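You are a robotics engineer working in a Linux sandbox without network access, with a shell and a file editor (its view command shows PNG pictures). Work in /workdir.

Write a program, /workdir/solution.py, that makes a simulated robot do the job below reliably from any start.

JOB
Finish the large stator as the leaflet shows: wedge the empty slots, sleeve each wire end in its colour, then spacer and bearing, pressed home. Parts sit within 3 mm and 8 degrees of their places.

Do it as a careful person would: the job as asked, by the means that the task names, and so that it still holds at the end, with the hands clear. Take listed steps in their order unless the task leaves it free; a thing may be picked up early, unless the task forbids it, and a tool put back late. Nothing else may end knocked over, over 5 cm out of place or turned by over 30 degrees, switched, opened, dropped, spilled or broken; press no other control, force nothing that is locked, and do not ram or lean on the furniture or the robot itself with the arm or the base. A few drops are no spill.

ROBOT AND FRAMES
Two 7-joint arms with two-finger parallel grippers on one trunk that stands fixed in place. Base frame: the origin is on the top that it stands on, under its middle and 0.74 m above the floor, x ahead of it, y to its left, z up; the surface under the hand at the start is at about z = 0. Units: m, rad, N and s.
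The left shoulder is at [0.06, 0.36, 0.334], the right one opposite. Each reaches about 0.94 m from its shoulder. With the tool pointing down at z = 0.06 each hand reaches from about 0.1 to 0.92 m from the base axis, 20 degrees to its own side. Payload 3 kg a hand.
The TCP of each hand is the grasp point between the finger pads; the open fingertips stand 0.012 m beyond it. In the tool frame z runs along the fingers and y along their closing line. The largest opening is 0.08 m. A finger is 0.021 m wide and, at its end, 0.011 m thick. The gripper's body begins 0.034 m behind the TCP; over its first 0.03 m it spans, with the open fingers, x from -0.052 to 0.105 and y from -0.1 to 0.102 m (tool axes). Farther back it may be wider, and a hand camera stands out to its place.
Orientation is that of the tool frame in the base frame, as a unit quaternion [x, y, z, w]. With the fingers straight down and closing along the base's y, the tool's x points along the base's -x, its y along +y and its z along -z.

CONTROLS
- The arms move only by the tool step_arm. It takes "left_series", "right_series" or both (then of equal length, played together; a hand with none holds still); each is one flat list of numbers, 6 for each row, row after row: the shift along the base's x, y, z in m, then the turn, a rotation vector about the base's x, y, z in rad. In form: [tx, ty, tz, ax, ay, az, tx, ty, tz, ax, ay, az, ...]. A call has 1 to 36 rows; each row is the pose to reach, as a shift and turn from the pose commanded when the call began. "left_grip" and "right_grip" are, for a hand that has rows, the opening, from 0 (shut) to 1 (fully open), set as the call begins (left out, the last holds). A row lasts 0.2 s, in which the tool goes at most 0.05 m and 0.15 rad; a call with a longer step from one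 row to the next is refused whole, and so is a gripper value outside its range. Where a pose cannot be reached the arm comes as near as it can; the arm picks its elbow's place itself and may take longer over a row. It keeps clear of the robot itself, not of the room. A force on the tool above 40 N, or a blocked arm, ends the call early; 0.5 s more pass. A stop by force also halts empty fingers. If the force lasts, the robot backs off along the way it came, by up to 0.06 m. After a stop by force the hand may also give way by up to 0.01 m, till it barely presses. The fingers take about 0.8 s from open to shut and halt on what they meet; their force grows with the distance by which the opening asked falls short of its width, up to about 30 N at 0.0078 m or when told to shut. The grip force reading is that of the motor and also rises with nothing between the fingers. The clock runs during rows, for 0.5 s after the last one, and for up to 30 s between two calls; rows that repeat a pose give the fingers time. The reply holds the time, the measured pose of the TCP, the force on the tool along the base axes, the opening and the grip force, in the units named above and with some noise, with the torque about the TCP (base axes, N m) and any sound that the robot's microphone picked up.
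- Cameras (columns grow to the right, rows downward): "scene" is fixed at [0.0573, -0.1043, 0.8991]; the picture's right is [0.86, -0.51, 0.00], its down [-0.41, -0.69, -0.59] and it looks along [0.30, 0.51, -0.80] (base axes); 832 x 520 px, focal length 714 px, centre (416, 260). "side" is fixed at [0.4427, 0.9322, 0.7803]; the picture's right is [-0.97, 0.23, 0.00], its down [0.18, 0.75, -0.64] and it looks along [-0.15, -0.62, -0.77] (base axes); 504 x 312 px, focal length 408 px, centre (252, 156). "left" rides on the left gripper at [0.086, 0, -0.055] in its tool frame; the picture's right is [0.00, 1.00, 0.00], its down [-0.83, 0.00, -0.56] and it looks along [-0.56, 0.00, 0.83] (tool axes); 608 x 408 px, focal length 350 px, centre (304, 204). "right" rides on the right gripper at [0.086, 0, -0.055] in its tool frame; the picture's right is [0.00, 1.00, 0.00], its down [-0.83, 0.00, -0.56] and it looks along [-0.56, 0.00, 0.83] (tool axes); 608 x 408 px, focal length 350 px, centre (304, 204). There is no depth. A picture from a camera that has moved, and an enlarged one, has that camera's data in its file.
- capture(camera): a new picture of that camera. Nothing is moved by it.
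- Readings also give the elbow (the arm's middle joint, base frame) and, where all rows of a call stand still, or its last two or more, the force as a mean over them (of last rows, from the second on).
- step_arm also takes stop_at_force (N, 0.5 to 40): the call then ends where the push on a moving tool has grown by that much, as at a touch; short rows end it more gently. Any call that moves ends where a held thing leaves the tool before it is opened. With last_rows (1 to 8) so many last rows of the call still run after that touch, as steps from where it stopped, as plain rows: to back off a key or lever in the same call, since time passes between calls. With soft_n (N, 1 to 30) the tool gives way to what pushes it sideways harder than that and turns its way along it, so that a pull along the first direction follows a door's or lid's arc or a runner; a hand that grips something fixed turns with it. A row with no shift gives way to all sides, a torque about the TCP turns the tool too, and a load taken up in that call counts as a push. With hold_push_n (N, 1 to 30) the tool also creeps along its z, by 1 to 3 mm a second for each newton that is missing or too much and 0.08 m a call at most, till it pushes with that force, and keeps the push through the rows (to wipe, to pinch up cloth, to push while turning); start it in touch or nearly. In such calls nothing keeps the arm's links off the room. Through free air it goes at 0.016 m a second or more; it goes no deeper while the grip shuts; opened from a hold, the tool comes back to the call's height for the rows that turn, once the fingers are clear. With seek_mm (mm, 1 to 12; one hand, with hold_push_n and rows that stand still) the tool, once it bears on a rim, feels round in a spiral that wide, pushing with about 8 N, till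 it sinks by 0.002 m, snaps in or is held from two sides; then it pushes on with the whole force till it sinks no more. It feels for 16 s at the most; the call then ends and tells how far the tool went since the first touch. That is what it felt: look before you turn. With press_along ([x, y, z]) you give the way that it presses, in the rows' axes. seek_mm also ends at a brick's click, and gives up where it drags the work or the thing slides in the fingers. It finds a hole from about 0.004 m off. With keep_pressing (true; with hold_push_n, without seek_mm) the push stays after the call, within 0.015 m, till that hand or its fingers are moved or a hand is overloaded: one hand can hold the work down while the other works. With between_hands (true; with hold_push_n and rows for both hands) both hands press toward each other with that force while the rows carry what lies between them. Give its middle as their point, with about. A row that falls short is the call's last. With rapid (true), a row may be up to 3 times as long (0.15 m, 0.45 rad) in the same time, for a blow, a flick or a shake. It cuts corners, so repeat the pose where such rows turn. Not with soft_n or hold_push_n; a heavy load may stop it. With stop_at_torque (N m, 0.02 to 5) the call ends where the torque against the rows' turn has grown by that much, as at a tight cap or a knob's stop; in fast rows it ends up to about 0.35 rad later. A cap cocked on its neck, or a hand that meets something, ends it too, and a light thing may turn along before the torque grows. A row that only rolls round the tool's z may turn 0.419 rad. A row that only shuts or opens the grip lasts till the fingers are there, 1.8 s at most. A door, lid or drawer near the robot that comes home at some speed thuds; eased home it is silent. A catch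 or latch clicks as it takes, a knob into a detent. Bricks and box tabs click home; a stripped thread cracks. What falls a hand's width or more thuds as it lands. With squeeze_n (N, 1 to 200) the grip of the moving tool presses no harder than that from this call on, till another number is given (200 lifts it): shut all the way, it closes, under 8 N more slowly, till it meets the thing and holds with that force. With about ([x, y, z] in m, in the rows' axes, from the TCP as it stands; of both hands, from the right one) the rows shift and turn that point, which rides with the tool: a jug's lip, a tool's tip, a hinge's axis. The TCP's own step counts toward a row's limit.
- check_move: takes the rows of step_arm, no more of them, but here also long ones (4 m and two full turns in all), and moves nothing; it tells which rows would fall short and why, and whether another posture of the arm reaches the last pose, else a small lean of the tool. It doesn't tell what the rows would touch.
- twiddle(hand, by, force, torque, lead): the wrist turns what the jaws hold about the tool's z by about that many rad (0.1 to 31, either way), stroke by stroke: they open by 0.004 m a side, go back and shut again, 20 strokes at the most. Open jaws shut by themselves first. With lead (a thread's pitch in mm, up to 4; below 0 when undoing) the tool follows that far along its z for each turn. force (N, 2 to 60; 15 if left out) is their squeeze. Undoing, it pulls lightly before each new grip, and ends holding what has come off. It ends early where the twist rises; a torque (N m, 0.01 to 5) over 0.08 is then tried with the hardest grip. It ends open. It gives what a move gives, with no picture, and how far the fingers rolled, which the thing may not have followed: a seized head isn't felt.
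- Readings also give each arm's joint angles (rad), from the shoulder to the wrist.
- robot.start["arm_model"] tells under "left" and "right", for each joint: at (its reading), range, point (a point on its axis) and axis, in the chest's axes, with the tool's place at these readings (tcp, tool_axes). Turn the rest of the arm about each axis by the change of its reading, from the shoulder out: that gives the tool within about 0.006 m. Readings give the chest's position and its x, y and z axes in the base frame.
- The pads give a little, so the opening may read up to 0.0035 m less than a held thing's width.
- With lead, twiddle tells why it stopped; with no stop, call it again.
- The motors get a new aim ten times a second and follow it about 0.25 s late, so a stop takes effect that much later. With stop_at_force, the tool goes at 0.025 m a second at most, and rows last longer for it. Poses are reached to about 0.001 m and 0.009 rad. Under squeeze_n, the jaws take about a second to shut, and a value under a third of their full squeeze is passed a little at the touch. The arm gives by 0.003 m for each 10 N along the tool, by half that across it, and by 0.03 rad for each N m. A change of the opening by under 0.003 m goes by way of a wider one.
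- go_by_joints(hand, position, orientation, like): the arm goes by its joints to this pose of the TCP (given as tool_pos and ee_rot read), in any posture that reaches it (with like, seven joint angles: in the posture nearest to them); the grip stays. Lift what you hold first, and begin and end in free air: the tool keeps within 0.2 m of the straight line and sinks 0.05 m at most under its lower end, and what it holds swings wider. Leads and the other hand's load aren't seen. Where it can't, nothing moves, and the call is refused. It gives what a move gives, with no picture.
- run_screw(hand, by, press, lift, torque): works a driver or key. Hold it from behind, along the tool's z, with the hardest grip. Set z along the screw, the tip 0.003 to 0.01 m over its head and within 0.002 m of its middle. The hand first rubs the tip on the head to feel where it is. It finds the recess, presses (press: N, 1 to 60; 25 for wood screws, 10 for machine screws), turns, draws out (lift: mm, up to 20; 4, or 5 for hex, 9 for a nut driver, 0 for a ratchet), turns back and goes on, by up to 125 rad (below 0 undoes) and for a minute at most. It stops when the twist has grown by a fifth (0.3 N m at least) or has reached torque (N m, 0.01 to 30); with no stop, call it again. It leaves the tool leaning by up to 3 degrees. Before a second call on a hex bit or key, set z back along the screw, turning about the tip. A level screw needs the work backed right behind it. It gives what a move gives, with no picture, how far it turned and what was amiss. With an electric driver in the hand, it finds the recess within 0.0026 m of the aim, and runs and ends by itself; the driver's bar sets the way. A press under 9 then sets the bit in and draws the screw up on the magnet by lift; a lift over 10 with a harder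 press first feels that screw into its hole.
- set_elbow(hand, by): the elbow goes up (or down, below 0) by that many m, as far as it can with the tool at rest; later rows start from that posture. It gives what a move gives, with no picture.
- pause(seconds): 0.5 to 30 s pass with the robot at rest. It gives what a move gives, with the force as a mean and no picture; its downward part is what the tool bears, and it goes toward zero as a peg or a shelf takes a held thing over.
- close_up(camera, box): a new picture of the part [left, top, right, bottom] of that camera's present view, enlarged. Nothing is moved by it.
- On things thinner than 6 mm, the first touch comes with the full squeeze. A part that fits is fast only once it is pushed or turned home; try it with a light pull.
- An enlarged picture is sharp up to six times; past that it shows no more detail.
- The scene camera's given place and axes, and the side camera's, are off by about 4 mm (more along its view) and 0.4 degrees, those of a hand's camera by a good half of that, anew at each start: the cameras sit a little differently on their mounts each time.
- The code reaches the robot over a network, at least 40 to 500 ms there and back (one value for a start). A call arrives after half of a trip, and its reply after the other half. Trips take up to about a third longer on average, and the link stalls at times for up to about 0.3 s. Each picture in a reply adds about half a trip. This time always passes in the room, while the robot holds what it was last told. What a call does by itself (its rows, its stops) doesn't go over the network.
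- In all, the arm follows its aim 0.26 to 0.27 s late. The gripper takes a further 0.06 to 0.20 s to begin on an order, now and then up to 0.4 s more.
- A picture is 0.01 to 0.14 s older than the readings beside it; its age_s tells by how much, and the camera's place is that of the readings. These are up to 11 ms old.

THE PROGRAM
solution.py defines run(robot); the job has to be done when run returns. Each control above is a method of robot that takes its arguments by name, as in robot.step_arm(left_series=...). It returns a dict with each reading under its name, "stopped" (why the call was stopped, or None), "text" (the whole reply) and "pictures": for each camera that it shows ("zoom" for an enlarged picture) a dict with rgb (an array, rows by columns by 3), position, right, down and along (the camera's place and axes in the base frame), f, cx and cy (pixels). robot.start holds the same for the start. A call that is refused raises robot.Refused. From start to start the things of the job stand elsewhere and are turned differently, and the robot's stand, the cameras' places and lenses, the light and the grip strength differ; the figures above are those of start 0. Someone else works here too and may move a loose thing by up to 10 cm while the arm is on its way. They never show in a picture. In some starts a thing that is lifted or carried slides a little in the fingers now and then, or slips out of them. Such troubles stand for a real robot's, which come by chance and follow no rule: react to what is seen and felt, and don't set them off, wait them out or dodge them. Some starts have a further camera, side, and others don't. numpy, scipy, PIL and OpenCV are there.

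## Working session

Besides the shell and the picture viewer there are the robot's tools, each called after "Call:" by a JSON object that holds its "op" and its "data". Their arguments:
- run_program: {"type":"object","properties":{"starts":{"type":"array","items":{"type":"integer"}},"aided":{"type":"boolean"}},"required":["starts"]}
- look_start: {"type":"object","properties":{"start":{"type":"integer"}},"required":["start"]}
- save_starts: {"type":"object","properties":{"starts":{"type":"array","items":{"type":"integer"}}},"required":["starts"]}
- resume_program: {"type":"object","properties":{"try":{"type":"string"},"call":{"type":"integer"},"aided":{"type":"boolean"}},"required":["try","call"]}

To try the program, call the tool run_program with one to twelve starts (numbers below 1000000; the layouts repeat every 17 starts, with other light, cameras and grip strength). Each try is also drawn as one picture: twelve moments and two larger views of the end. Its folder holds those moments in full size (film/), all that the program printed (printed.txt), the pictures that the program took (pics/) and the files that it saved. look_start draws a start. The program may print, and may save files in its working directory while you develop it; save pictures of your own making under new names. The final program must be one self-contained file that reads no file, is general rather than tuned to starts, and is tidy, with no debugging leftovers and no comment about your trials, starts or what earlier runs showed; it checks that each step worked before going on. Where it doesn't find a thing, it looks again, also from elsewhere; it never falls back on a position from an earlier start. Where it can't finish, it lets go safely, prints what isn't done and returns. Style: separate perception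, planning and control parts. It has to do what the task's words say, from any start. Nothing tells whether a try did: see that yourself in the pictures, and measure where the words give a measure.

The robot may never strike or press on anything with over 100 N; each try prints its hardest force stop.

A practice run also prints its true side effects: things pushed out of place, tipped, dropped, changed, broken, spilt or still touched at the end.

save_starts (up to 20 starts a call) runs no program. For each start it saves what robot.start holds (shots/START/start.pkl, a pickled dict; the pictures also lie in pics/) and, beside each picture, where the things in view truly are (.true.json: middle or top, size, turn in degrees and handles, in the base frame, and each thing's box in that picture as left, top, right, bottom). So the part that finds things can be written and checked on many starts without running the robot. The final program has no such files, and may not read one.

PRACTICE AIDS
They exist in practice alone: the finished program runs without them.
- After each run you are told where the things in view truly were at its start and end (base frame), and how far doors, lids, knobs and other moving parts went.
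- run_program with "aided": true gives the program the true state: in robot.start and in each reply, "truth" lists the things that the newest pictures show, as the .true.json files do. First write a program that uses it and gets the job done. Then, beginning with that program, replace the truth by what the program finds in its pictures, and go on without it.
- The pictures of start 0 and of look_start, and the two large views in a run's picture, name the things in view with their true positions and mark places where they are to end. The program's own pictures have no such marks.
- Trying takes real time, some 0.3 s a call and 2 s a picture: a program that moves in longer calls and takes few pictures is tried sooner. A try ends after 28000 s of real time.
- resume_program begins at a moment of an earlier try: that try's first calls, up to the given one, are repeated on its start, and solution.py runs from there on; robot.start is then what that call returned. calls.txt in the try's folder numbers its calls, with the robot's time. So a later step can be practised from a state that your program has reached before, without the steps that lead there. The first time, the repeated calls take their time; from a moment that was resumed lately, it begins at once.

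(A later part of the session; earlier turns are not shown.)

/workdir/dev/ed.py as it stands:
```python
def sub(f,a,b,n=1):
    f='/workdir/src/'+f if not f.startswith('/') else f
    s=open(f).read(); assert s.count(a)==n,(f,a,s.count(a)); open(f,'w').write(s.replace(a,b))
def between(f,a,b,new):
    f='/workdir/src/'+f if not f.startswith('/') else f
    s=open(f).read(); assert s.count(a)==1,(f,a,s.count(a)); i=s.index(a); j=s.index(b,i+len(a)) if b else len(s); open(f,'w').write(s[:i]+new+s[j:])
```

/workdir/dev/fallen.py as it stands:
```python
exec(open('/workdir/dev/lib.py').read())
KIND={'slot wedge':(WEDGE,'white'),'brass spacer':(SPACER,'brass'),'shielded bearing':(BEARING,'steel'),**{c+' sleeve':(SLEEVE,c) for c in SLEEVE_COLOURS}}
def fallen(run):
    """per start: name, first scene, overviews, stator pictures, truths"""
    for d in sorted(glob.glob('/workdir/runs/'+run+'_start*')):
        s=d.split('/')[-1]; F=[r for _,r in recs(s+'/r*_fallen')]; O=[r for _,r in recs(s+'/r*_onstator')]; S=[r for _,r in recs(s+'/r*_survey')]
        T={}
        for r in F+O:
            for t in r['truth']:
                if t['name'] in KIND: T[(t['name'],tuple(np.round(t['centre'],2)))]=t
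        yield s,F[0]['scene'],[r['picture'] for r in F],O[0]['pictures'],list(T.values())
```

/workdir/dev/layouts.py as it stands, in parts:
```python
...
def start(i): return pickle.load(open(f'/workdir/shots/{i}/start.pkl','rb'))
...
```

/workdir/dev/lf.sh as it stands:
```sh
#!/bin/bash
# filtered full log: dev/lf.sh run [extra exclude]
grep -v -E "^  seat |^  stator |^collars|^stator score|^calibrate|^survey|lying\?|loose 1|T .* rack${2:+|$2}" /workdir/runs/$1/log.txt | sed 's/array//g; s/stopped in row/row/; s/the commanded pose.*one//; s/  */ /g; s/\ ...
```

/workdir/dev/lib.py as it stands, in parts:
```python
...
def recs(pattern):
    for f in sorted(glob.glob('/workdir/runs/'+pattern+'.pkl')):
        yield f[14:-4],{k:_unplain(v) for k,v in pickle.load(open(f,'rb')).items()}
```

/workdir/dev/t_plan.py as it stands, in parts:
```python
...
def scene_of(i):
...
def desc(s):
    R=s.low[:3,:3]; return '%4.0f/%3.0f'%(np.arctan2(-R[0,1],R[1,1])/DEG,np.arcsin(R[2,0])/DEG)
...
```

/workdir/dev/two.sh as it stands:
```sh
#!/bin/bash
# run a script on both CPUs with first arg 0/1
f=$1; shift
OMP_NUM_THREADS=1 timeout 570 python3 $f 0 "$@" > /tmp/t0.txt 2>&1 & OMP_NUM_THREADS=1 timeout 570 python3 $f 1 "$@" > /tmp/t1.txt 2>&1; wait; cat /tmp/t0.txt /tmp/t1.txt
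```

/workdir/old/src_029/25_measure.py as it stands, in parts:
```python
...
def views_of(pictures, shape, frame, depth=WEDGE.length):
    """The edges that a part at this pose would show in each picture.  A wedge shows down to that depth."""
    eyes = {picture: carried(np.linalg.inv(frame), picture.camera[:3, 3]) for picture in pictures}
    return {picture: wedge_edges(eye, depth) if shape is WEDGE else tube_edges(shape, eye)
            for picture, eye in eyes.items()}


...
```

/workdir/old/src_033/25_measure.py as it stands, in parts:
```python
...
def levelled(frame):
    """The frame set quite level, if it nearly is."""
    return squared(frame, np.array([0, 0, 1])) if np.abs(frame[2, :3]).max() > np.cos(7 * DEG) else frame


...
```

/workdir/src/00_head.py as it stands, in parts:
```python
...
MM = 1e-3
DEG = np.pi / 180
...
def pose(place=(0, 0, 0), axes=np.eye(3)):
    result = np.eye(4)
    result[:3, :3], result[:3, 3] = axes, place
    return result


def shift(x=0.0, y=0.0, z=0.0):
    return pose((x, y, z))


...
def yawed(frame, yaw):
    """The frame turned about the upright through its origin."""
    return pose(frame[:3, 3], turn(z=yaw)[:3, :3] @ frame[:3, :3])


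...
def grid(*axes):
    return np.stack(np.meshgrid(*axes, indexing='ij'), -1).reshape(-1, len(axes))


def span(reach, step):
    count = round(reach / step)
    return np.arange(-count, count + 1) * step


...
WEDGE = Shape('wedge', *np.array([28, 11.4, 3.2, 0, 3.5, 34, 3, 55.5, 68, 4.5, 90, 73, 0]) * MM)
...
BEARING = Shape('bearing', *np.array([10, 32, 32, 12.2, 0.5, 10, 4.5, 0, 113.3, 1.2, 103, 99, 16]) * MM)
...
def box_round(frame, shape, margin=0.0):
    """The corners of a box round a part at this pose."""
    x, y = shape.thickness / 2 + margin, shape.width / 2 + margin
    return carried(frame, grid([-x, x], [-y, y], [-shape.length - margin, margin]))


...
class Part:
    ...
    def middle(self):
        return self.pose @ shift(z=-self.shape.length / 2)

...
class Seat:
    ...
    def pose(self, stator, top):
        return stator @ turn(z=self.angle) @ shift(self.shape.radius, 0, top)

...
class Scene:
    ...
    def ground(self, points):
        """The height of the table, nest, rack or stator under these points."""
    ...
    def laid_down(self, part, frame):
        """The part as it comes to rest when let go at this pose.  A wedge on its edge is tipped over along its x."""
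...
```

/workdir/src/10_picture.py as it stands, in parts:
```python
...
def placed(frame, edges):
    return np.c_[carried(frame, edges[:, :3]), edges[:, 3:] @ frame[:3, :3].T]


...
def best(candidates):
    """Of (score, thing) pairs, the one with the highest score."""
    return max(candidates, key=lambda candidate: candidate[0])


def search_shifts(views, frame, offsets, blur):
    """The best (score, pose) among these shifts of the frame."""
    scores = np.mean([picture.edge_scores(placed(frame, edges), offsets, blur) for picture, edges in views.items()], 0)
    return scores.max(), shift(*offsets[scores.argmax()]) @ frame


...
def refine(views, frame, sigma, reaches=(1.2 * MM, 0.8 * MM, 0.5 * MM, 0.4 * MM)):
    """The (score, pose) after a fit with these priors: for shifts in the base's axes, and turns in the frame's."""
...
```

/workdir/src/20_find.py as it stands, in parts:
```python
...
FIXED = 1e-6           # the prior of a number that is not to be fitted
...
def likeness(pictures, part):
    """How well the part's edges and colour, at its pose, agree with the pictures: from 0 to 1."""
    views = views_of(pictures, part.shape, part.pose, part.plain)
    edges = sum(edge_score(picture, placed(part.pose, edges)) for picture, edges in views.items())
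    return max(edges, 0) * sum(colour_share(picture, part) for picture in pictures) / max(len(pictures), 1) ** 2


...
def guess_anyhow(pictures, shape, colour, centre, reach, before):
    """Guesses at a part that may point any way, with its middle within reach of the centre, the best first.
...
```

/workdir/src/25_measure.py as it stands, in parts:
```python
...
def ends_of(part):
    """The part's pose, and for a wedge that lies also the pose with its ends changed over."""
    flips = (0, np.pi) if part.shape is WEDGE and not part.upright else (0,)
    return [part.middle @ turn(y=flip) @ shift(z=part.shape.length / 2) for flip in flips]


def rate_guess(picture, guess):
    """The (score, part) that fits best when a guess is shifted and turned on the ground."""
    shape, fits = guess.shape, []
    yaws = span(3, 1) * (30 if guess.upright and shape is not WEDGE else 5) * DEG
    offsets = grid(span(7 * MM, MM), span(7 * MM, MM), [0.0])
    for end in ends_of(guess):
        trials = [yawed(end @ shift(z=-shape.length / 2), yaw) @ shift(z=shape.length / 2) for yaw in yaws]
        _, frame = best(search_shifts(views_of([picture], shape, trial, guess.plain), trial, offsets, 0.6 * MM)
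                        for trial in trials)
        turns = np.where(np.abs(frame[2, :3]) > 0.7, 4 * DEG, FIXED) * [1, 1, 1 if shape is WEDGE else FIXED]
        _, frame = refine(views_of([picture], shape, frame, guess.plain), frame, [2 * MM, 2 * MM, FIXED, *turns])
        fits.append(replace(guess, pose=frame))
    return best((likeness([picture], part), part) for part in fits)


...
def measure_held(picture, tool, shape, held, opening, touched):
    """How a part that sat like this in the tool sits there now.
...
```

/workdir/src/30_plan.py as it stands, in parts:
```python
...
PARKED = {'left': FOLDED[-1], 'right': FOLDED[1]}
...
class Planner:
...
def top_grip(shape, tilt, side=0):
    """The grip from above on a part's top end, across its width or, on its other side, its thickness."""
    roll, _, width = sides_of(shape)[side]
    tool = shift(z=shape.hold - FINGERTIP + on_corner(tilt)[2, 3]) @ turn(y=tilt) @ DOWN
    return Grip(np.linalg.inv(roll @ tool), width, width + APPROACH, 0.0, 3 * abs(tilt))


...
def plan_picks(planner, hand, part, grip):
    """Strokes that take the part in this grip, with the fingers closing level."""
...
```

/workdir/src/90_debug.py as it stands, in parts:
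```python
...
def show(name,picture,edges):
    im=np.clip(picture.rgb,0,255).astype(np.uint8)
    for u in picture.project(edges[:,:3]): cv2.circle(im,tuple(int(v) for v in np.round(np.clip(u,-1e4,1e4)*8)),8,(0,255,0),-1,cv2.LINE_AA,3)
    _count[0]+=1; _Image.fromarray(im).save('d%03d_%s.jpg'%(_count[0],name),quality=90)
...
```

Call:
{"op": "run_program", "data": {"starts": [0,3,5,1], "aided": true}}

```text
start 0: the program ran to its end; ended at 451 s after 196 calls; force stops 0; side effects: none; picture: runs/044_start0/film.png
truly, at the start (base frame, m): red sleeve middle [0.407, 0.211, 0.03], turned -78.0 degrees; yellow sleeve middle [0.424, 0.133, 0.03], turned -78.0 degrees; blue sleeve middle [0.398, 0.25, 0.03], turned -78.0 degrees; black sleeve middle [0.415, 0.172, 0.03], turned -78.0 degrees; slot wedge middle [0.414, 0.618, 0.02], turned -110.0 degrees; slot wedge middle [0.4, 0.581, 0.02], turned -110.0 degrees; slot wedge middle [0.386, 0.543, 0.02], turned -110.0 degrees; slot wedge middle [0.373, 0.506, 0.02], turned -110.0 degrees; brass spacer middle [0.215, 0.593, 0.006], turned 100.0 degrees; shielded bearing middle [0.463, 0.315, 0.005], turned -26.0 degrees; large stator middle [0.36, 0.37, 0.061], turned -90.0 degrees; wedge rack middle [0.393, 0.562, 0.008], turned -110.0 degrees; upper motor cover middle [0.415, -0.055, 0.021], turned -70.0 degrees; cover screw middle [0.505, -0.235, 0.041], turned -90.0 degrees; stator leaflet middle [0.641, 0.367, 0.133], turned -89.0 degrees; ceiling fan motor leaflet middle [0.637, -0.28, 0.133], turned -90.0 degrees
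truly, at the end (base frame, m): red sleeve middle [0.407, 0.211, 0.03], turned -78.0 degrees; yellow sleeve middle [0.424, 0.133, 0.03], turned -78.0 degrees; blue sleeve middle [0.398, 0.25, 0.03], turned -78.0 degrees; black sleeve middle [0.415, 0.172, 0.03], turned -78.0 degrees; slot wedge middle [0.414, 0.618, 0.02], turned -110.0 degrees; slot wedge middle [0.4, 0.581, 0.02], turned -110.0 degrees; slot wedge middle [0.386, 0.543, 0.02], turned -110.0 degrees; slot wedge middle [0.373, 0.506, 0.02], turned -110.0 degrees; brass spacer middle [0.36, 0.37, 0.083], turned 40.0 degrees; shielded bearing middle [0.36, 0.37, 0.095], turned 163.0 degrees; yellow screwdriver middle [0.505, -0.332, 0.083], turned -90.0 degrees; folded blue shorts middle [0.33, 0.883, 0.024], turned -89.0 degrees; folded grey shorts middle [0.324, 0.874, 0.008], turned -91.0 degrees; cover screw middle [0.505, -0.295, 0.041], turned -90.0 degrees
steel bearing: it did not snap in, and has been turned over
The stator is finished.

start 3: the program ran to its end; ended at 523 s after 195 calls; force stops 1, the hardest at 40 N; side effects: none; picture: runs/044_start3/film.png
truly, at the start (base frame, m): red sleeve middle [0.155, 0.009, 0.03], turned -55.0 degrees; yellow sleeve middle [0.2, -0.056, 0.03], turned -55.0 degrees; blue sleeve middle [0.132, 0.042, 0.03], turned -55.0 degrees; black sleeve middle [0.178, -0.024, 0.03], turned -55.0 degrees; slot wedge middle [0.187, 0.283, 0.02], turned -86.0 degrees; slot wedge middle [0.19, 0.243, 0.02], turned -86.0 degrees; slot wedge middle [0.193, 0.203, 0.02], turned -86.0 degrees; slot wedge middle [0.196, 0.163, 0.02], turned -86.0 degrees; brass spacer middle [0.396, 0.227, 0.006], turned -20.0 degrees; shielded bearing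 middle [0.344, -0.072, 0.005], turned -5.0 degrees; stator leaflet middle [0.579, 0.084, 0.133], turned -88.0 degrees; large stator middle [0.31, 0.12, 0.061], turned -90.0 degrees; folded blue shorts middle [0.28, 0.633, 0.024], turned -89.0 degrees; folded grey shorts middle [0.274, 0.624, 0.008], turned -91.0 degrees
truly, at the end (base frame, m): yellow sleeve middle [0.2, -0.056, 0.03], turned -55.0 degrees; black sleeve middle [0.178, -0.024, 0.03], turned -55.0 degrees; slot wedge middle [0.187, 0.283, 0.02], turned -86.0 degrees; slot wedge middle [0.19, 0.243, 0.02], turned -86.0 degrees; slot wedge middle [0.193, 0.203, 0.02], turned -86.0 degrees; slot wedge middle [0.196, 0.163, 0.02], turned -86.0 degrees; brass spacer middle [0.31, 0.12, 0.083], turned -40.0 degrees; shielded bearing middle [0.31, 0.12, 0.094], turned -172.0 degrees
steel bearing: it did not snap in, and has been turned over
The stator is finished.

start 5: the program ran to its end; ended at 723 s after 264 calls; force stops 0; side effects: none; picture: runs/044_start5/film.png
truly, at the start (base frame, m): red sleeve middle [0.444, -0.014, 0.03], turned -105.0 degrees; yellow sleeve middle [0.423, -0.091, 0.03], turned -105.0 degrees; blue sleeve middle [0.454, 0.025, 0.03], turned -105.0 degrees; black sleeve middle [0.434, -0.053, 0.03], turned -105.0 degrees; slot wedge middle [0.379, 0.416, 0.02], turned -119.0 degrees; slot wedge middle [0.36, 0.381, 0.02], turned -119.0 degrees; slot wedge middle [0.341, 0.346, 0.02], turned -119.0 degrees; slot wedge middle [0.321, 0.311, 0.02], turned -119.0 degrees; brass spacer middle [0.471, 0.256, 0.006], turned 6.0 degrees; shielded bearing middle [0.277, 0.049, 0.005], turned 122.0 degrees; stator leaflet middle [0.618, 0.196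, 0.133], turned -91.0 degrees; folded blue shorts middle [0.33, 0.683, 0.024], turned -89.0 degrees; folded grey shorts middle [0.324, 0.674, 0.008], turned -91.0 degrees; large stator middle [0.36, 0.17, 0.061], turned -90.0 degrees; sleeve rack middle [0.439, -0.033, 0.014], turned -105.0 degrees; wedge rack middle [0.35, 0.363, 0.008], turned -119.0 degrees
truly, at the end (base frame, m): red sleeve middle [0.444, -0.014, 0.03], turned -105.0 degrees; yellow sleeve middle [0.423, -0.091, 0.03], turned -105.0 degrees; blue sleeve middle [0.454, 0.025, 0.03], turned -105.0 degrees; black sleeve middle [0.434, -0.053, 0.03], turned -105.0 degrees; slot wedge middle [0.379, 0.416, 0.02], turned -119.0 degrees; slot wedge middle [0.36, 0.381, 0.02], turned -119.0 degrees; slot wedge middle [0.341, 0.346, 0.02], turned -119.0 degrees; slot wedge middle [0.321, 0.311, 0.02], turned -119.0 degrees; brass spacer middle [0.36, 0.17, 0.083], turned -3.0 degrees; shielded bearing middle [0.36, 0.17, 0.094], turned -112.0 degrees; yellow screwdriver middle [0.505, -0.532, 0.083], turned -90.0 degrees; cover screw middle [0.505, -0.435, 0.041], turned -90.0 degrees; folded blue shorts middle [0.33, 0.683, 0.024], turned -89.0 degrees
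steel bearing: it did not snap in, and has been turned over
steel bearing: the part is not where it was seen
The stator is finished.

start 1: the program ran to its end; ended at 440 s after 195 calls; force stops 0; side effects: none; picture: runs/044_start1/film.png
truly, at the start (base frame, m): red sleeve middle [0.43, 0.293, 0.03], turned -106.0 degrees; yellow sleeve middle [0.408, 0.216, 0.03], turned -106.0 degrees; blue sleeve middle [0.442, 0.331, 0.03], turned -106.0 degrees; black sleeve middle [0.419, 0.254, 0.03], turned -106.0 degrees; slot wedge middle [0.154, 0.647, 0.02], turned -56.0 degrees; slot wedge middle [0.176, 0.613, 0.02], turned -56.0 degrees; slot wedge middle [0.198, 0.58, 0.02], turned -56.0 degrees; slot wedge middle [0.22, 0.547, 0.02], turned -56.0 degrees; brass spacer middle [0.419, 0.579, 0.006], turned -38.0 degrees; shielded bearing middle [0.267, 0.333, 0.005], turned 28.0 degrees; ceiling fan motor leaflet middle [0.637, -0.18, 0.133], turned -90.0 degrees; cover screw middle [0.505, -0.135, 0.041], turned -90.0 degrees; upper motor cover middle [0.415, 0.045, 0.021], turned -70.0 degrees; yellow screwdriver middle [0.505, -0.232, 0.083], turned -90.0 degrees; cover screw middle [0.505, -0.165, 0.041], turned -90.0 degrees; cover screw middle [0.505, -0.195, 0.041], turned -90.0 degrees
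truly, at the end (base frame, m): red sleeve middle [0.43, 0.293, 0.03], turned -106.0 degrees; yellow sleeve middle [0.408, 0.216, 0.03], turned -106.0 degrees; blue sleeve middle [0.442, 0.331, 0.03], turned -106.0 degrees; black sleeve middle [0.419, 0.254, 0.03], turned -106.0 degrees; slot wedge middle [0.154, 0.647, 0.02], turned -56.0 degrees; slot wedge middle [0.176, 0.613, 0.02], turned -56.0 degrees; slot wedge middle [0.198, 0.58, 0.02], turned -56.0 degrees; slot wedge middle [0.22, 0.547, 0.02], turned -56.0 degrees; brass spacer middle [0.36, 0.47, 0.083], turned -50.0 degrees; shielded bearing middle [0.36, 0.47, 0.094], turned -87.0 degrees; yellow screwdriver middle [0.505, -0.232, 0.083], turned -90.0 degrees; wound stator middle [0.45, -0.39, 0.061], turned -90.0 degrees; folded blue shorts middle [0.33, 0.983, 0.024], turned -89.0 degrees
steel bearing: it did not snap in, and has been turned over
The stator is finished.
```

```bash
cd /workdir; for s in 0 3 5 1; do echo == $s; dev/lf.sh 044_start$s "held|  part |pose-aim|TRUE-est|pick err|width|entry|down" | sed -n '/PRESS SKIPPED/,$p'; done
```

```text
== 0
PRESS SKIPPED
TURN OVER steel bearing left 0.32 tilt -18 48 w 32 t 187.4
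 pull False [0.6 -0.2 -0.1] 0.008413719701865899
 refused [-0.037 -0.316 0.009 2.803 -0.009 0.967 -3.159] [0.647 -0.167 0.005 2.727 0.101 1.415 0.073]
 put err [0. -0.1 -5.4] [0.1 -0.3 0.1]
 rolled None [-1.2 1.7 4.7] 0.0308
 T shielded bearing [0.232, 0.208, 0.016] 100.0 66
SETBACK steel bearing it did not snap in, and has been turned over t 240.3 tcp [0.242 0.202 0.179] w 0.0417
 loose 4 steel 0.02 [0.403 0.383 0.07] axis [0.92 0.37 -0.1] y [-0.37 0.93 -0.01] False
 guesses [(0.94, 'U', ([0.218, 0.214])), (0.42, 'L', ([0.372, 0.435])), (0.38, 'L', ([0.401, 0.413])), (0.37, 'L', ([0.301, 0.405]))]
 loose 3 steel 0.76 [0.22 0.214 0.004] axis [-0.07 0.08 0.99] y [-0.87 0.48 -0.1] False
 steel bearing left 3.2 tilt 30 30 w 32 t 320.4
 HEARD heard: snap row 16 (left hand): the force on the t 393.7
press steel bearing 0.33 True True tilt 18
SNAPPED; pull test
TURN OVER steel bearing left 0.3 tilt -18 48 w 32 t 396.8
 HEARD heard: pop row 5 (left hand): the force on the to t 416.6
 pull True [0.5 -0.4 3.2] 0.0015327582283275187
END [] t 451.2
== 3
PRESS SKIPPED
TURN OVER steel bearing left 0.37 tilt -18 48 w 32 t 206.3
 pull False [-0.1 0.1 -0.1] 0.007730890760419815
 put err [-0.27 0.19 -3.1] [0.4 -0.4 0.]
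 rolled None [-2.1 -0.2 4.2] 0.0309
 T shielded bearing [0.284, 0.37, 0.016] -163.0 68
SETBACK steel bearing it did not snap in, and has been turned over t 264.7 tcp [0.298 0.372 0.181] w 0.0416
 loose 4 steel 0.02 [0.277 0.153 0.068] axis [-0.72 0.7 -0.01] y [-0.7 -0.72 0.] False
 guesses [(0.97, 'U', ([0.272, 0.369])), (0.39, 'L', ([0.245, 0.129])), (0.28, 'L', ([0.319, 0.042])), (0.24, 'U', ([0.388, 0.265]))]
 loose 3 steel 0.78 [0.272 0.369 0.004] axis [-0.02 0.01 1.] y [-0. -1. 0.01] False
 steel bearing left 3.24 tilt 30 30 w 32 t 362.9
 HEARD heard: snap stops so far: 1, the hardest at 40 N stopped in t 445.2
 STOP row 9 (left hand): the force on the tool passed its limit at 40 N (the readings are from after the stop); [0.309 0.12 0.111] [0.31 0.12 0.102]
press steel bearing 0.39 True True tilt 0
SNAPPED; pull test
TURN OVER steel bearing left 0.4 tilt -18 48 w 32 t 449.0
 pull True [0.4 -0.2 -0.4] 0.0009325131050021418
END [] t 522.7
== 5
PRESS SKIPPED
TURN OVER steel bearing left 0.33 tilt -18 48 w 32 t 189.9
 pull False [-0.2 0.5 0.] 0.007988867318327444
 put err [0.38 -0.42 -5.] [0. -0.1 0.6]
 rolled None [-1.4 0. 4.] 0.0304
 T shielded bearing [0.122, 0.149, 0.016] -45.0 66
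SETBACK steel bearing it did not snap in, and has been turned over t 245.6 tcp [0.13 0.137 0.179] w 0.0416
 loose 4 steel 0.02 [0.411 0.194 0.069] axis [0.81 0.5 0.3] y [-0.52 0.85 -0.] True
 guesses [(0.84, 'U', ([0.115, 0.16])), (0.41, 'L', ([0.117, 0.161])), (0.37, 'L', ([0.298, 0.178])), (0.31, 'L', ([0.12, 0.159]))]
 loose 3 steel 0.77 [0.113 0.159 -0.] axis [-0.07 0.08 0.99] y [0.87 0.49 0.03] False
RELOCATE steel bearing left 3.83 tilt 43 43 w 32 side t 337.8
SETBACK steel bearing the part is not where it was seen t 375.8 tcp [0.114 0.159 0.068] w 0.0414
 loose 4 steel 0.02 [0.359 0.126 0.076] axis [0.04 0.98 0.21] y [-1. 0.04 0.02] True
 guesses [(0.76, 'U', ([0.135, 0.075])), (0.36, 'L', ([0.298, 0.178])), (0.35, 'L', ([0.137, 0.078])), (0.3, 'L', ([0.14, 0.078]))]
 loose 3 steel 0.77 [0.135 0.074 0.004] axis [-0.11 0.13 0.99] y [-0.87 0.47 -0.16] True
RELOCATE steel bearing left 2.12 tilt 18 18 w 32 t 475.9
 put err [0.42 -0.69 -6.68] [-0.3 -0.2 0.5]
 loose 4 steel 0.02 [0.359 0.126 0.076] axis [0.04 0.98 0.21] y [-1. 0.04 0.02] True
 guesses [(0.71, 'U', ([0.26, -0.03])), (0.71, 'U', ([0.259, -0.03])), (0.22, 'L', ([0.297, 0.145])), (0.21, 'L', ([0.399, 0.118]))]
 loose 3 steel 0.78 [0.261 -0.03 0.006] axis [-0.06 0.01 1.] y [-0.87 0.5 -0.06] False
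 steel bearing left 0.31 tilt 0 0 w 32 t 585.8
 HEARD heard: snap row 16 (left hand): the force on the t 661.0
press steel bearing 0.47 True True tilt 0
SNAPPED; pull test
TURN OVER steel bearing left 0.29 tilt -18 48 w 32 t 664.4
 pull True [-0.3 0.4 0.] 0.00031070054532170155
END [] t 722.4
== 1
PRESS SKIPPED
TURN OVER steel bearing left 0.29 tilt -18 48 w 32 t 188.4
 pull False [0.8 0.1 -0.2] 0.0076402324695472035
 put err [0.21 0.58 -3.7] [-1.2 -0.1 1.5]
 rolled None [-1.2 -1. 4.4] 0.0307
 T shielded bearing [0.333, 0.634, 0.016] -64.0 66
SETBACK steel bearing it did not snap in, and has been turned over t 240.0 tcp [0.342 0.64 0.18] w 0.0417
 loose 4 steel 0.02 [0.402 0.461 0.068] axis [-0.89 0.2 0.41] y [-0.21 -0.98 0.03] True
 guesses [(0.83, 'U', ([0.321, 0.628])), (0.41, 'L', ([0.325, 0.62])), (0.37, 'L', ([0.416, 0.505])), (0.35, 'L', ([0.303, 0.516]))]
 loose 3 steel 0.8 [0.322 0.626 0.005] axis [-0.01 -0. 1.] y [-0. -1. -0.] False
 steel bearing left 1.27 tilt 0 0 w 32 t 325.4
 HEARD heard: snap row 14 (left hand): the force on the t 391.8
press steel bearing 0.39 True True tilt -12
SNAPPED; pull test
TURN OVER steel bearing left 0.29 tilt -18 48 w 32 t 395.1
 pull True [0.3 -0.4 0.1] 5.198180286869469e-05
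END [] t 440.0
```

```bash
cd /workdir
sed -n '/^def measure_loose/,/^def measure_held/p' old/src_043/25_measure.py; sed -n '/^def refine/,/^def /p;/^def views_of/,/^def /p' src/10_picture.py
cat > /tmp/t.py <<'EOF'
exec(open('/workdir/dev/t_plan.py').read().split("if __name__")[0])
for i in [0,1,3,5,7,12]:
    sc=scene_of(i); pl=Planner(start(i),sc); pl.postures.update(left=np.array([0,-.7,0,2.5,0,1.2,0]),right=PARKED['right'])
    for s in sc.seats: s.state='home'
    sc.parts=[]; seat=sc.seats[-1]; part=Part(BEARING,'steel',seat.pose(sc.stator,BEARING.home))
    print(i,[[ (t,desc(p),round(p.cost,1)) for p in plan_picks(pl,'left',part,top_grip(BEARING,t*DEG))[:1]] for t in (-23,-30,-33,-36,-40)])
EOF
python3 /tmp/t.py
```

```text
def measure_loose(pictures, guess):
    """The (score, part) that fits best near a guess, which rests on the ground.

    It may be turned, or lie end for end.  With several pictures, it may also lean, or lie nearer or
    farther along the first picture's line of sight.
    """
    shape, deep = guess.shape, len(pictures) > 1
    steps = np.array([30 if guess.upright and shape is not WEDGE else 5, 12 * deep]) * DEG      # of yaw and lean

    def searched(frame, aside, rise, size):
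        """The best pose within three steps of yaw and lean, all steps being of this size."""
        middle = frame @ shift(z=-shape.length / 2)
        offsets = along_sight(pictures[0], middle[:3, 3], aside, rise, size * MM)
        trials = [yawed(middle, yaw) @ turn(y=lean) @ shift(z=shape.length / 2)
                  for yaw, lean in np.unique(grid(span(3, 1), span(3, 1)) * size * steps, axis=0)]
        return best(search_shifts(views_of(pictures, shape, trial, guess.plain), trial, offsets, size * 0.6 * MM)
                    for trial in trials)[1]

    def fitted(flip):
        frame, give = guess.middle @ turn(y=flip) @ shift(z=shape.length / 2), 1 if deep else FIXED
        for aside, rise, size in ((3 * MM, 18 * MM, 1), (MM, 3 * MM, 0.5)) if deep else ((7 * MM, 0, 1),):
            frame = searched(frame, aside, rise, size)
        turns = np.where(np.abs(frame[2, :3]) > 0.7, 4 * DEG, 6 * DEG * give) * [1, 1, 1 if shape is WEDGE else FIXED]
        return refine(views_of(pictures, shape, frame, guess.plain), frame, [2 * MM, 2 * MM, 2 * MM * give, *turns],
                      np.array([1.5, 1.2, 0.8, 0.6, 0.4]) * MM)

    fits = [fitted(flip) for flip in (0, np.pi)[:1 + (shape is WEDGE and not guess.upright)]]
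    score, frame = best(fits)
    part = Part(shape, guess.colour, frame)
    share = np.mean([colour_share(picture, part) for picture in pictures])
    aloft = not part.upright and part.middle[2, 3] > guess.middle[2, 3] + 2.5 * MM
    part.leaning = aloft or frame[:3, 2] @ part.levelled[:3, 2] < np.cos(8 * DEG)
    if deep: log('  loose',len(pictures),guess.colour,[round(s,2) for s,_ in fits],round(share,2),part.middle[:3,3].round(4),'axis',part.pose[:3,2].round(2),'y',part.pose[:3,1].round(2),part.leaning) #DBG
    if deep: [show('loose',p,placed(part.pose,e)) for p,e in list(views_of(pictures,shape,part.pose).items())[1:]] #DBG
    return score * share, part if part.leaning else replace(part, pose=part.levelled)


def measure_held(picture, tool, shape, held, opening, touched):
def views_of(pictures, shape, frame, depth=WEDGE.length):
    """The edges that a part at this pose would show in each picture.  A wedge shows down to that depth."""
    eyes = {picture: carried(np.linalg.inv(frame), picture.camera[:3, 3]) for picture in pictures}
    return {picture: wedge_edges(eye, depth) if shape is WEDGE else tube_edges(shape, eye)
            for picture, eye in eyes.items()}


def best(candidates):
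def refine(views, frame, sigma, reaches=(1.2 * MM, 0.8 * MM, 0.5 * MM, 0.4 * MM)):
    """The (score, pose) after a fit with these priors: for shifts in the base's axes, and turns in the frame's."""
    def moved(numbers):
        return shift(*numbers[:3]) @ frame @ turn(*numbers[3:])

    def model(numbers, picture):
        return placed(moved(numbers), views[picture])

    fitted = moved(fit_edges(list(views), model, sigma, reaches))
    return np.mean([edge_score(picture, placed(fitted, edges)) for picture, edges in views.items()]), fitted


0 [[(-23, ' 180/-23', 0.2)], [(-30, ' 180/-30', 0.2)], [(-33, ' 180/-33', 0.7)], [(-36, ' 180/-36', 1.2)], [(-40, ' 180/-40', 2.0)]]
1 [[(-23, ' 180/-23', 0.2)], [(-30, ' 180/-30', 0.2)], [(-33, ' 180/-33', 0.7)], [(-36, ' 180/-36', 1.3)], [(-40, ' 180/-40', 2.1)]]
3 [[(-23, ' 180/-23', 0.3)], [(-30, ' 180/-30', 0.3)], [(-33, ' 180/-33', 0.7)], [(-36, ' 180/-36', 1.3)], [(-40, ' 180/-40', 2.1)]]
5 [[(-23, ' 180/-23', 0.2)], [(-30, ' 180/-30', 0.2)], [(-33, ' 180/-33', 0.7)], [(-36, ' 180/-36', 1.3)], [(-40, ' 180/-40', 2.1)]]
7 [[(-23, ' 180/-23', 0.3)], [(-30, ' 180/-30', 0.3)], [(-33, ' 180/-33', 0.7)], [(-36, ' 180/-36', 1.3)], [(-40, ' 180/-40', 2.1)]]
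12 [[(-23, ' 180/-23', 0.2)], [(-30, ' 180/-30', 0.2)], [(-33, ' 180/-33', 0.7)], [(-36, ' 180/-36', 1.3)], [(-40, ' 180/-40', 2.1)]]
```

```bash
cd /workdir; cat dev/t_loose.py; ls runs/*/r*_loose.pkl | wc -l; ls runs/*/r*_loose.pkl | cut -d/ -f2 | cut -c1-3 | uniq -c
```

```text
exec(open('/workdir/dev/fallen.py').read())
log=lambda *a:0
K=int(sys.argv[1])
if sys.argv[2]=='table':
  for i,(n,r) in enumerate(recs('03[3-9]*/r*_loose')):
    if i%2!=K or len(r['pictures'])<3 or not r['truth']: continue
    g=r['guess']; T=[t for t in r['truth'] if t['name'] in KIND and KIND[t['name']][1]==g.colour and np.linalg.norm(t['centre']-g.middle[:3,3])<.03]
    t0=time.time(); s,p=measure_loose(r['pictures'],r['scene'],g,g.middle[:3,3],np.array([.012,.012,.016]))
    print(n,g.colour,'%.2f'%s,'tilt %.0f'%(np.arccos(np.clip(p.pose[2,2],-1,1))/DEG),'L' if p.leaning else '',[(t['tilt'],((t['centre']-p.middle[:3,3])*1e3).round(1).tolist()) for t in T] or p.middle[:3,3],'%.0fs'%(time.time()-t0),flush=True)
else:
  for n,(s,scene,over,pics,T) in enumerate(fallen('040')):
    if n%2!=K: continue
    st=scene.stator; before=[r for _,r in recs(s+'/r*_calib')][0]['pictures']; seen=set()
    go=lambda shape,colour:measure_loose(pics+over[:1],scene,Seat(shape,colour,0),st[:3,3]+[0,0,.09],np.array([.064,.064,.026]),before)
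    for t in T:
        c=np.array(t['centre']); shape,colour=KIND[t['name']]; r=np.hypot(*(c-st[:3,3])[:2])
        if c[2]>.062: seen.add(colour)
        if c[2]<.062 or (shape is SLEEVE and abs(c[2]-.094)<.002): continue
        t0=time.time(); sc,p=go(shape,colour)
        print(s[4:],t['name'][:12],'r%.0f z%.0f tilt %d'%(r*1e3,c[2]*1e3,t['tilt']),'| %.2f err %.1f z%.0f tilt %.0f'%(sc,np.linalg.norm(p.middle[:3,3]-c)*1e3,p.middle[2,3]*1e3,np.arccos(np.clip(p.pose[2,2],-1,1))/DEG),'%.0fs'%(time.time()-t0),flush=True)
    print(s[4:],'ABSENT',{colour:(lambda f:'%.2f z%.0f'%(f[0],f[1].middle[2,3]*1e3))(go(shape,colour)) for shape,colour in list(KIND.values())[:4] if colour not in seen},flush=True)
115
      7 028
     43 029
      8 032
     40 033
      3 035
      8 039
      6 044
```

```bash
cd /workdir; cat > /tmp/e7.py <<'EOF'
exec(open('/workdir/dev/ed.py').read())
between('25_measure.py','def rate_guess(','def measure_held(','''def fit_level(pictures, part, rise):
    """The part fitted to the pictures as it rests on one of its sides, with this prior for its height."""
    frame = part.levelled
    turns = np.where(np.abs(frame[2, :3]) > 0.7, 4 * DEG, FIXED) * [1, 1, 1 if part.shape is WEDGE else FIXED]
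    _, frame = refine(views_of(pictures, part.shape, frame, part.plain), frame, [2 * MM, 2 * MM, rise, *turns])
    return replace(part, pose=frame)


def rate_guess(picture, guess):
    """The (score, part) that fits best when a guess is shifted and turned on the ground."""
    shape, fits = guess.shape, []
    yaws = span(3, 1) * (30 if guess.upright and shape is not WEDGE else 5) * DEG
    offsets = grid(span(7 * MM, MM), span(7 * MM, MM), [0.0])
    for end in ends_of(guess):
        trials = [yawed(end @ shift(z=-shape.length / 2), yaw) @ shift(z=shape.length / 2) for yaw in yaws]
        _, frame = best(search_shifts(views_of([picture], shape, trial, guess.plain), trial, offsets, 0.6 * MM)
                        for trial in trials)
        fits.append(fit_level([picture], replace(guess, pose=frame), FIXED))
    return best((likeness([picture], part), part) for part in fits)


def measure_loose(pictures, scene, seat, centre, reach, before=()):
    """The (score, part) for a seat's part that has fallen within reach of the centre, seen from several sides.

    What the pictures from before show as well does not count.
    """
    def rating(part):
        return likeness(pictures, part) - likeness(before, part)

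    shape, fits = seat.shape, []
    sigma = [2 * MM, 2 * MM, 2 * MM, 10 * DEG, 10 * DEG, 15 * DEG if shape is WEDGE else FIXED]
    for guess in guess_anyhow(pictures, shape, seat.colour, centre, reach, before)[:8]:
        for frame in ends_of(guess):
            for reaches in ((2.5, 2, 1.5), (1.2, 0.8, 0.6, 0.4)):
                _, frame = refine(views_of(pictures, shape, frame, guess.plain), frame, sigma, np.array(reaches) * MM)
            fits.append(replace(guess, pose=frame))
    score, part = best((rating(part), part) for part in fits)
    level = fit_level(pictures, part, 2 * MM)
    settled = fit_level(pictures, scene.laid_down(part, part.pose), FIXED)
    _s=(score,rating(level),rating(settled),np.arccos(part.pose[:3, 2] @ part.levelled[:3, 2])/DEG,(part.middle[2,3]-settled.middle[2,3])*1e3); STATS.append(_s) #DBG
    over_ground = box_round(part.levelled, shape)[:, 2].min() - scene.ground(part.middle[:3, 3])
    part.leaning = part.pose[:3, 2] @ part.levelled[:3, 2] < np.cos(8 * DEG) or (over_ground > 2.5 * MM and not part.upright)
    log('  loose',len(pictures),seat.colour,round(score,2),part.middle[:3,3].round(4),'axis',part.pose[:3,2].round(2),'y',part.pose[:3,1].round(2),part.leaning) #DBG
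    [show('loose',p,placed(part.pose,e)) for p,e in list(views_of(pictures,shape,part.pose).items())[-2:]] #DBG
    return score, part if part.leaning else replace(part, pose=part.levelled)


''')
EOF
python3 /tmp/e7.py; cat > dev/t_level.py <<'EOF'
exec(open('/workdir/dev/fallen.py').read())
log=lambda *a:0
K=int(sys.argv[1]); STATS=[]
for i,(n,r) in enumerate(recs('0[34][2-9]*/r*_loose')):
    if i%2!=K or len(r['pictures'])<3 or not r['truth']: continue
    g=r['guess']; T=[t for t in r['truth'] if t['name'] in KIND and KIND[t['name']][1]==g.colour and np.linalg.norm(t['centre']-g.middle[:3,3])<.03]
    if not T: continue
    s,p=measure_loose(r['pictures'],r['scene'],g,g.middle[:3,3],np.array([.012,.012,.016]))
    print(n,g.colour,'free %.2f level %.2f settled %.2f lean %.0f dz %.1f'%STATS[-1],'L' if p.leaning else '',[(t['tilt'],round(t['centre'][2]*1e3),((t['centre']-p.middle[:3,3])*1e3).round(1).tolist()) for t in T],flush=True)
EOF
dev/two.sh dev/t_level.py
```

```text
032_start17/r015_loose white free 0.95 level 0.95 settled 0.95 lean 2 dz 1.9  [(90, 2, [0.3, -0.4, -1.5])]
032_start17/r033_loose white free 0.95 level 0.95 settled 0.96 lean 5 dz 0.8  [(90, 2, [0.1, -0.4, -0.4])]
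032_start17/r052_loose white free 0.96 level 0.96 settled 0.94 lean 2 dz 1.8  [(90, 2, [0.1, -0.4, -1.4])]
032_start17/r072_loose white free 0.95 level 0.96 settled 0.96 lean 3 dz -0.0  [(90, 2, [0.1, -0.5, 0.4])]
033_start0/r020_loose white free 0.75 level 0.10 settled 0.00 lean 9 dz -9.8 L [(0, 20, [-1.1, -1.9, -0.2])]
033_start0/r047_loose blue free 0.63 level 0.40 settled 0.32 lean 19 dz 5.0 L [(109, 8, [-0.3, 0.0, -0.3])]
033_start0/r069_loose blue free 0.55 level 0.46 settled 0.38 lean 18 dz 4.3 L [(107, 8, [0.4, 0.5, 0.4])]
033_start0/r090_loose blue free 0.47 level 0.50 settled 0.55 lean 1 dz 1.1  [(0, 90, [1.1, 0.6, -1.1])]
033_start1/r032_loose yellow free 0.78 level 0.78 settled 0.54 lean 0 dz -2.9  [(0, 30, [-0.2, -0.0, 0.9])]
033_start2/r015_loose white free 0.74 level 0.59 settled 0.73 lean 5 dz -0.5  [(0, 14, [-1.0, -1.2, 0.5])]
033_start3/r036_loose red free 0.75 level 0.75 settled 0.75 lean 0 dz -0.7  [(90, 3, [0.0, -0.2, 0.4])]
033_start4/r015_loose white free 0.94 level 0.88 settled 0.87 lean 0 dz 1.6  [(90, 2, [-0.4, -0.0, -1.2])]
033_start4/r033_loose white free 0.92 level 0.81 settled 0.86 lean 0 dz 1.4  [(90, 2, [0.0, -0.1, -1.0])]
033_start6/r015_loose white free 0.93 level 0.81 settled 0.92 lean 1 dz 1.0  [(90, 2, [0.3, -0.6, -0.6])]
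033_start6/r033_loose white free 0.95 level 0.92 settled 0.92 lean 1 dz 0.9  [(90, 2, [0.5, -0.6, -0.5])]
033_start6/r054_loose yellow free 0.77 level 0.61 settled 0.62 lean 16 dz 3.2 L [(76, 7, [-0.4, -0.1, 0.5])]
033_start7/r019_loose white free 0.95 level 0.94 settled 0.94 lean 3 dz 0.8  [(90, 2, [-0.7, 0.6, -0.4])]
033_start8/r015_loose white free 0.95 level 0.93 settled 0.94 lean 1 dz 1.5  [(90, 2, [0.7, -0.3, -1.1])]
033_start8/r046_loose yellow free 0.77 level 0.77 settled 0.76 lean 0 dz 0.7  [(90, 3, [0.5, 0.0, -1.0])]
035_start28/r034_loose white free 0.96 level 0.93 settled 0.93 lean 1 dz 1.0  [(90, 2, [-0.7, -0.3, -0.6])]
035_start41/r063_loose brass free 0.78 level 0.87 settled 0.85 lean 3 dz -0.2  [(0, 6, [-0.7, -0.4, 0.2])]
044_start1/r027_loose steel free 0.79 level 0.77 settled 0.81 lean 1 dz -0.3  [(0, 5, [-0.3, 0.7, 0.3])]
044_start5/r027_loose steel free 0.79 level 0.80 settled 0.80 lean 2 dz -4.9  [(0, 5, [2.2, -0.3, 4.9])]
044_start5/r046_loose steel free 0.78 level 0.72 settled 0.80 lean 3 dz 0.7  [(0, 5, [-0.5, -0.2, -0.7])]
032_start17/r024_loose white free 0.94 level 0.95 settled 0.95 lean 5 dz 1.4  [(90, 2, [-0.1, -0.5, -1.0])]
032_start17/r042_loose white free 0.96 level 0.96 settled 0.96 lean 5 dz 0.1  [(90, 2, [0.0, -0.3, 0.3])]
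032_start17/r063_loose white free 0.96 level 0.96 settled 0.96 lean 3 dz -0.0  [(90, 2, [-0.1, -0.5, 0.4])]
032_start17/r082_loose white free 0.95 level 0.96 settled 0.94 lean 2 dz 2.7 L [(90, 2, [0.1, -0.5, -2.3])]
033_start0/r036_loose blue free 0.53 level 0.43 settled 0.34 lean 20 dz 5.3 L [(109, 8, [-0.2, 0.3, -0.6])]
033_start0/r058_loose blue free 0.57 level 0.48 settled 0.39 lean 18 dz 4.6 L [(107, 8, [0.3, 0.5, 0.1])]
033_start1/r015_loose white free 0.77 level 0.57 settled 0.57 lean 6 dz -0.2  [(0, 14, [-0.8, -1.7, 0.2])]
033_start1/r043_loose yellow free 0.74 level 0.74 settled 0.55 lean 1 dz -2.7  [(0, 30, [-0.3, -0.0, 0.7])]
033_start2/r031_loose blue free 0.77 level 0.77 settled 0.76 lean 0 dz -0.2  [(0, 16, [0.5, -0.6, 0.2])]
033_start3/r067_loose brass free 0.86 level 0.84 settled 0.88 lean 6 dz 0.4  [(0, 6, [-0.2, -0.1, -0.4])]
033_start4/r024_loose white free 0.92 level 0.84 settled 0.89 lean 3 dz 0.9  [(90, 2, [-0.1, 0.0, -0.5])]
033_start6/r024_loose white free 0.94 level 0.82 settled 0.89 lean 1 dz 1.5  [(90, 2, [0.3, -0.5, -1.1])]
033_start6/r050_loose yellow free 0.41 level 0.39 settled 0.31 lean 5 dz 1.9  [(76, 7, [0.4, -0.6, 1.8])]
033_start6/r067_loose yellow free 0.79 level 0.62 settled 0.60 lean 15 dz 3.6 L [(76, 7, [-0.1, -0.3, 0.1])]
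033_start7/r043_loose blue free 0.71 level 0.69 settled 0.70 lean 1 dz -0.6  [(90, 3, [-0.4, -0.2, 0.3])]
033_start8/r024_loose white free 0.94 level 0.93 settled 0.91 lean 2 dz 1.6  [(90, 2, [0.4, -0.3, -1.2])]
035_start32/r064_loose brass free 0.82 level 0.82 settled 0.82 lean 0 dz -0.1  [(0, 6, [-0.5, 0.7, 0.1])]
044_start0/r027_loose steel free 0.81 level 0.82 settled 0.81 lean 1 dz -0.7  [(0, 5, [0.4, 0.1, 0.7])]
044_start3/r027_loose steel free 0.78 level 0.78 settled 0.68 lean 2 dz -1.6  [(0, 5, [-0.6, 0.5, 1.6])]
044_start5/r039_loose steel free 0.78 level 0.72 settled 0.82 lean 11 dz -2.0 L [(0, 5, [-0.5, 1.3, 2.0])]
```

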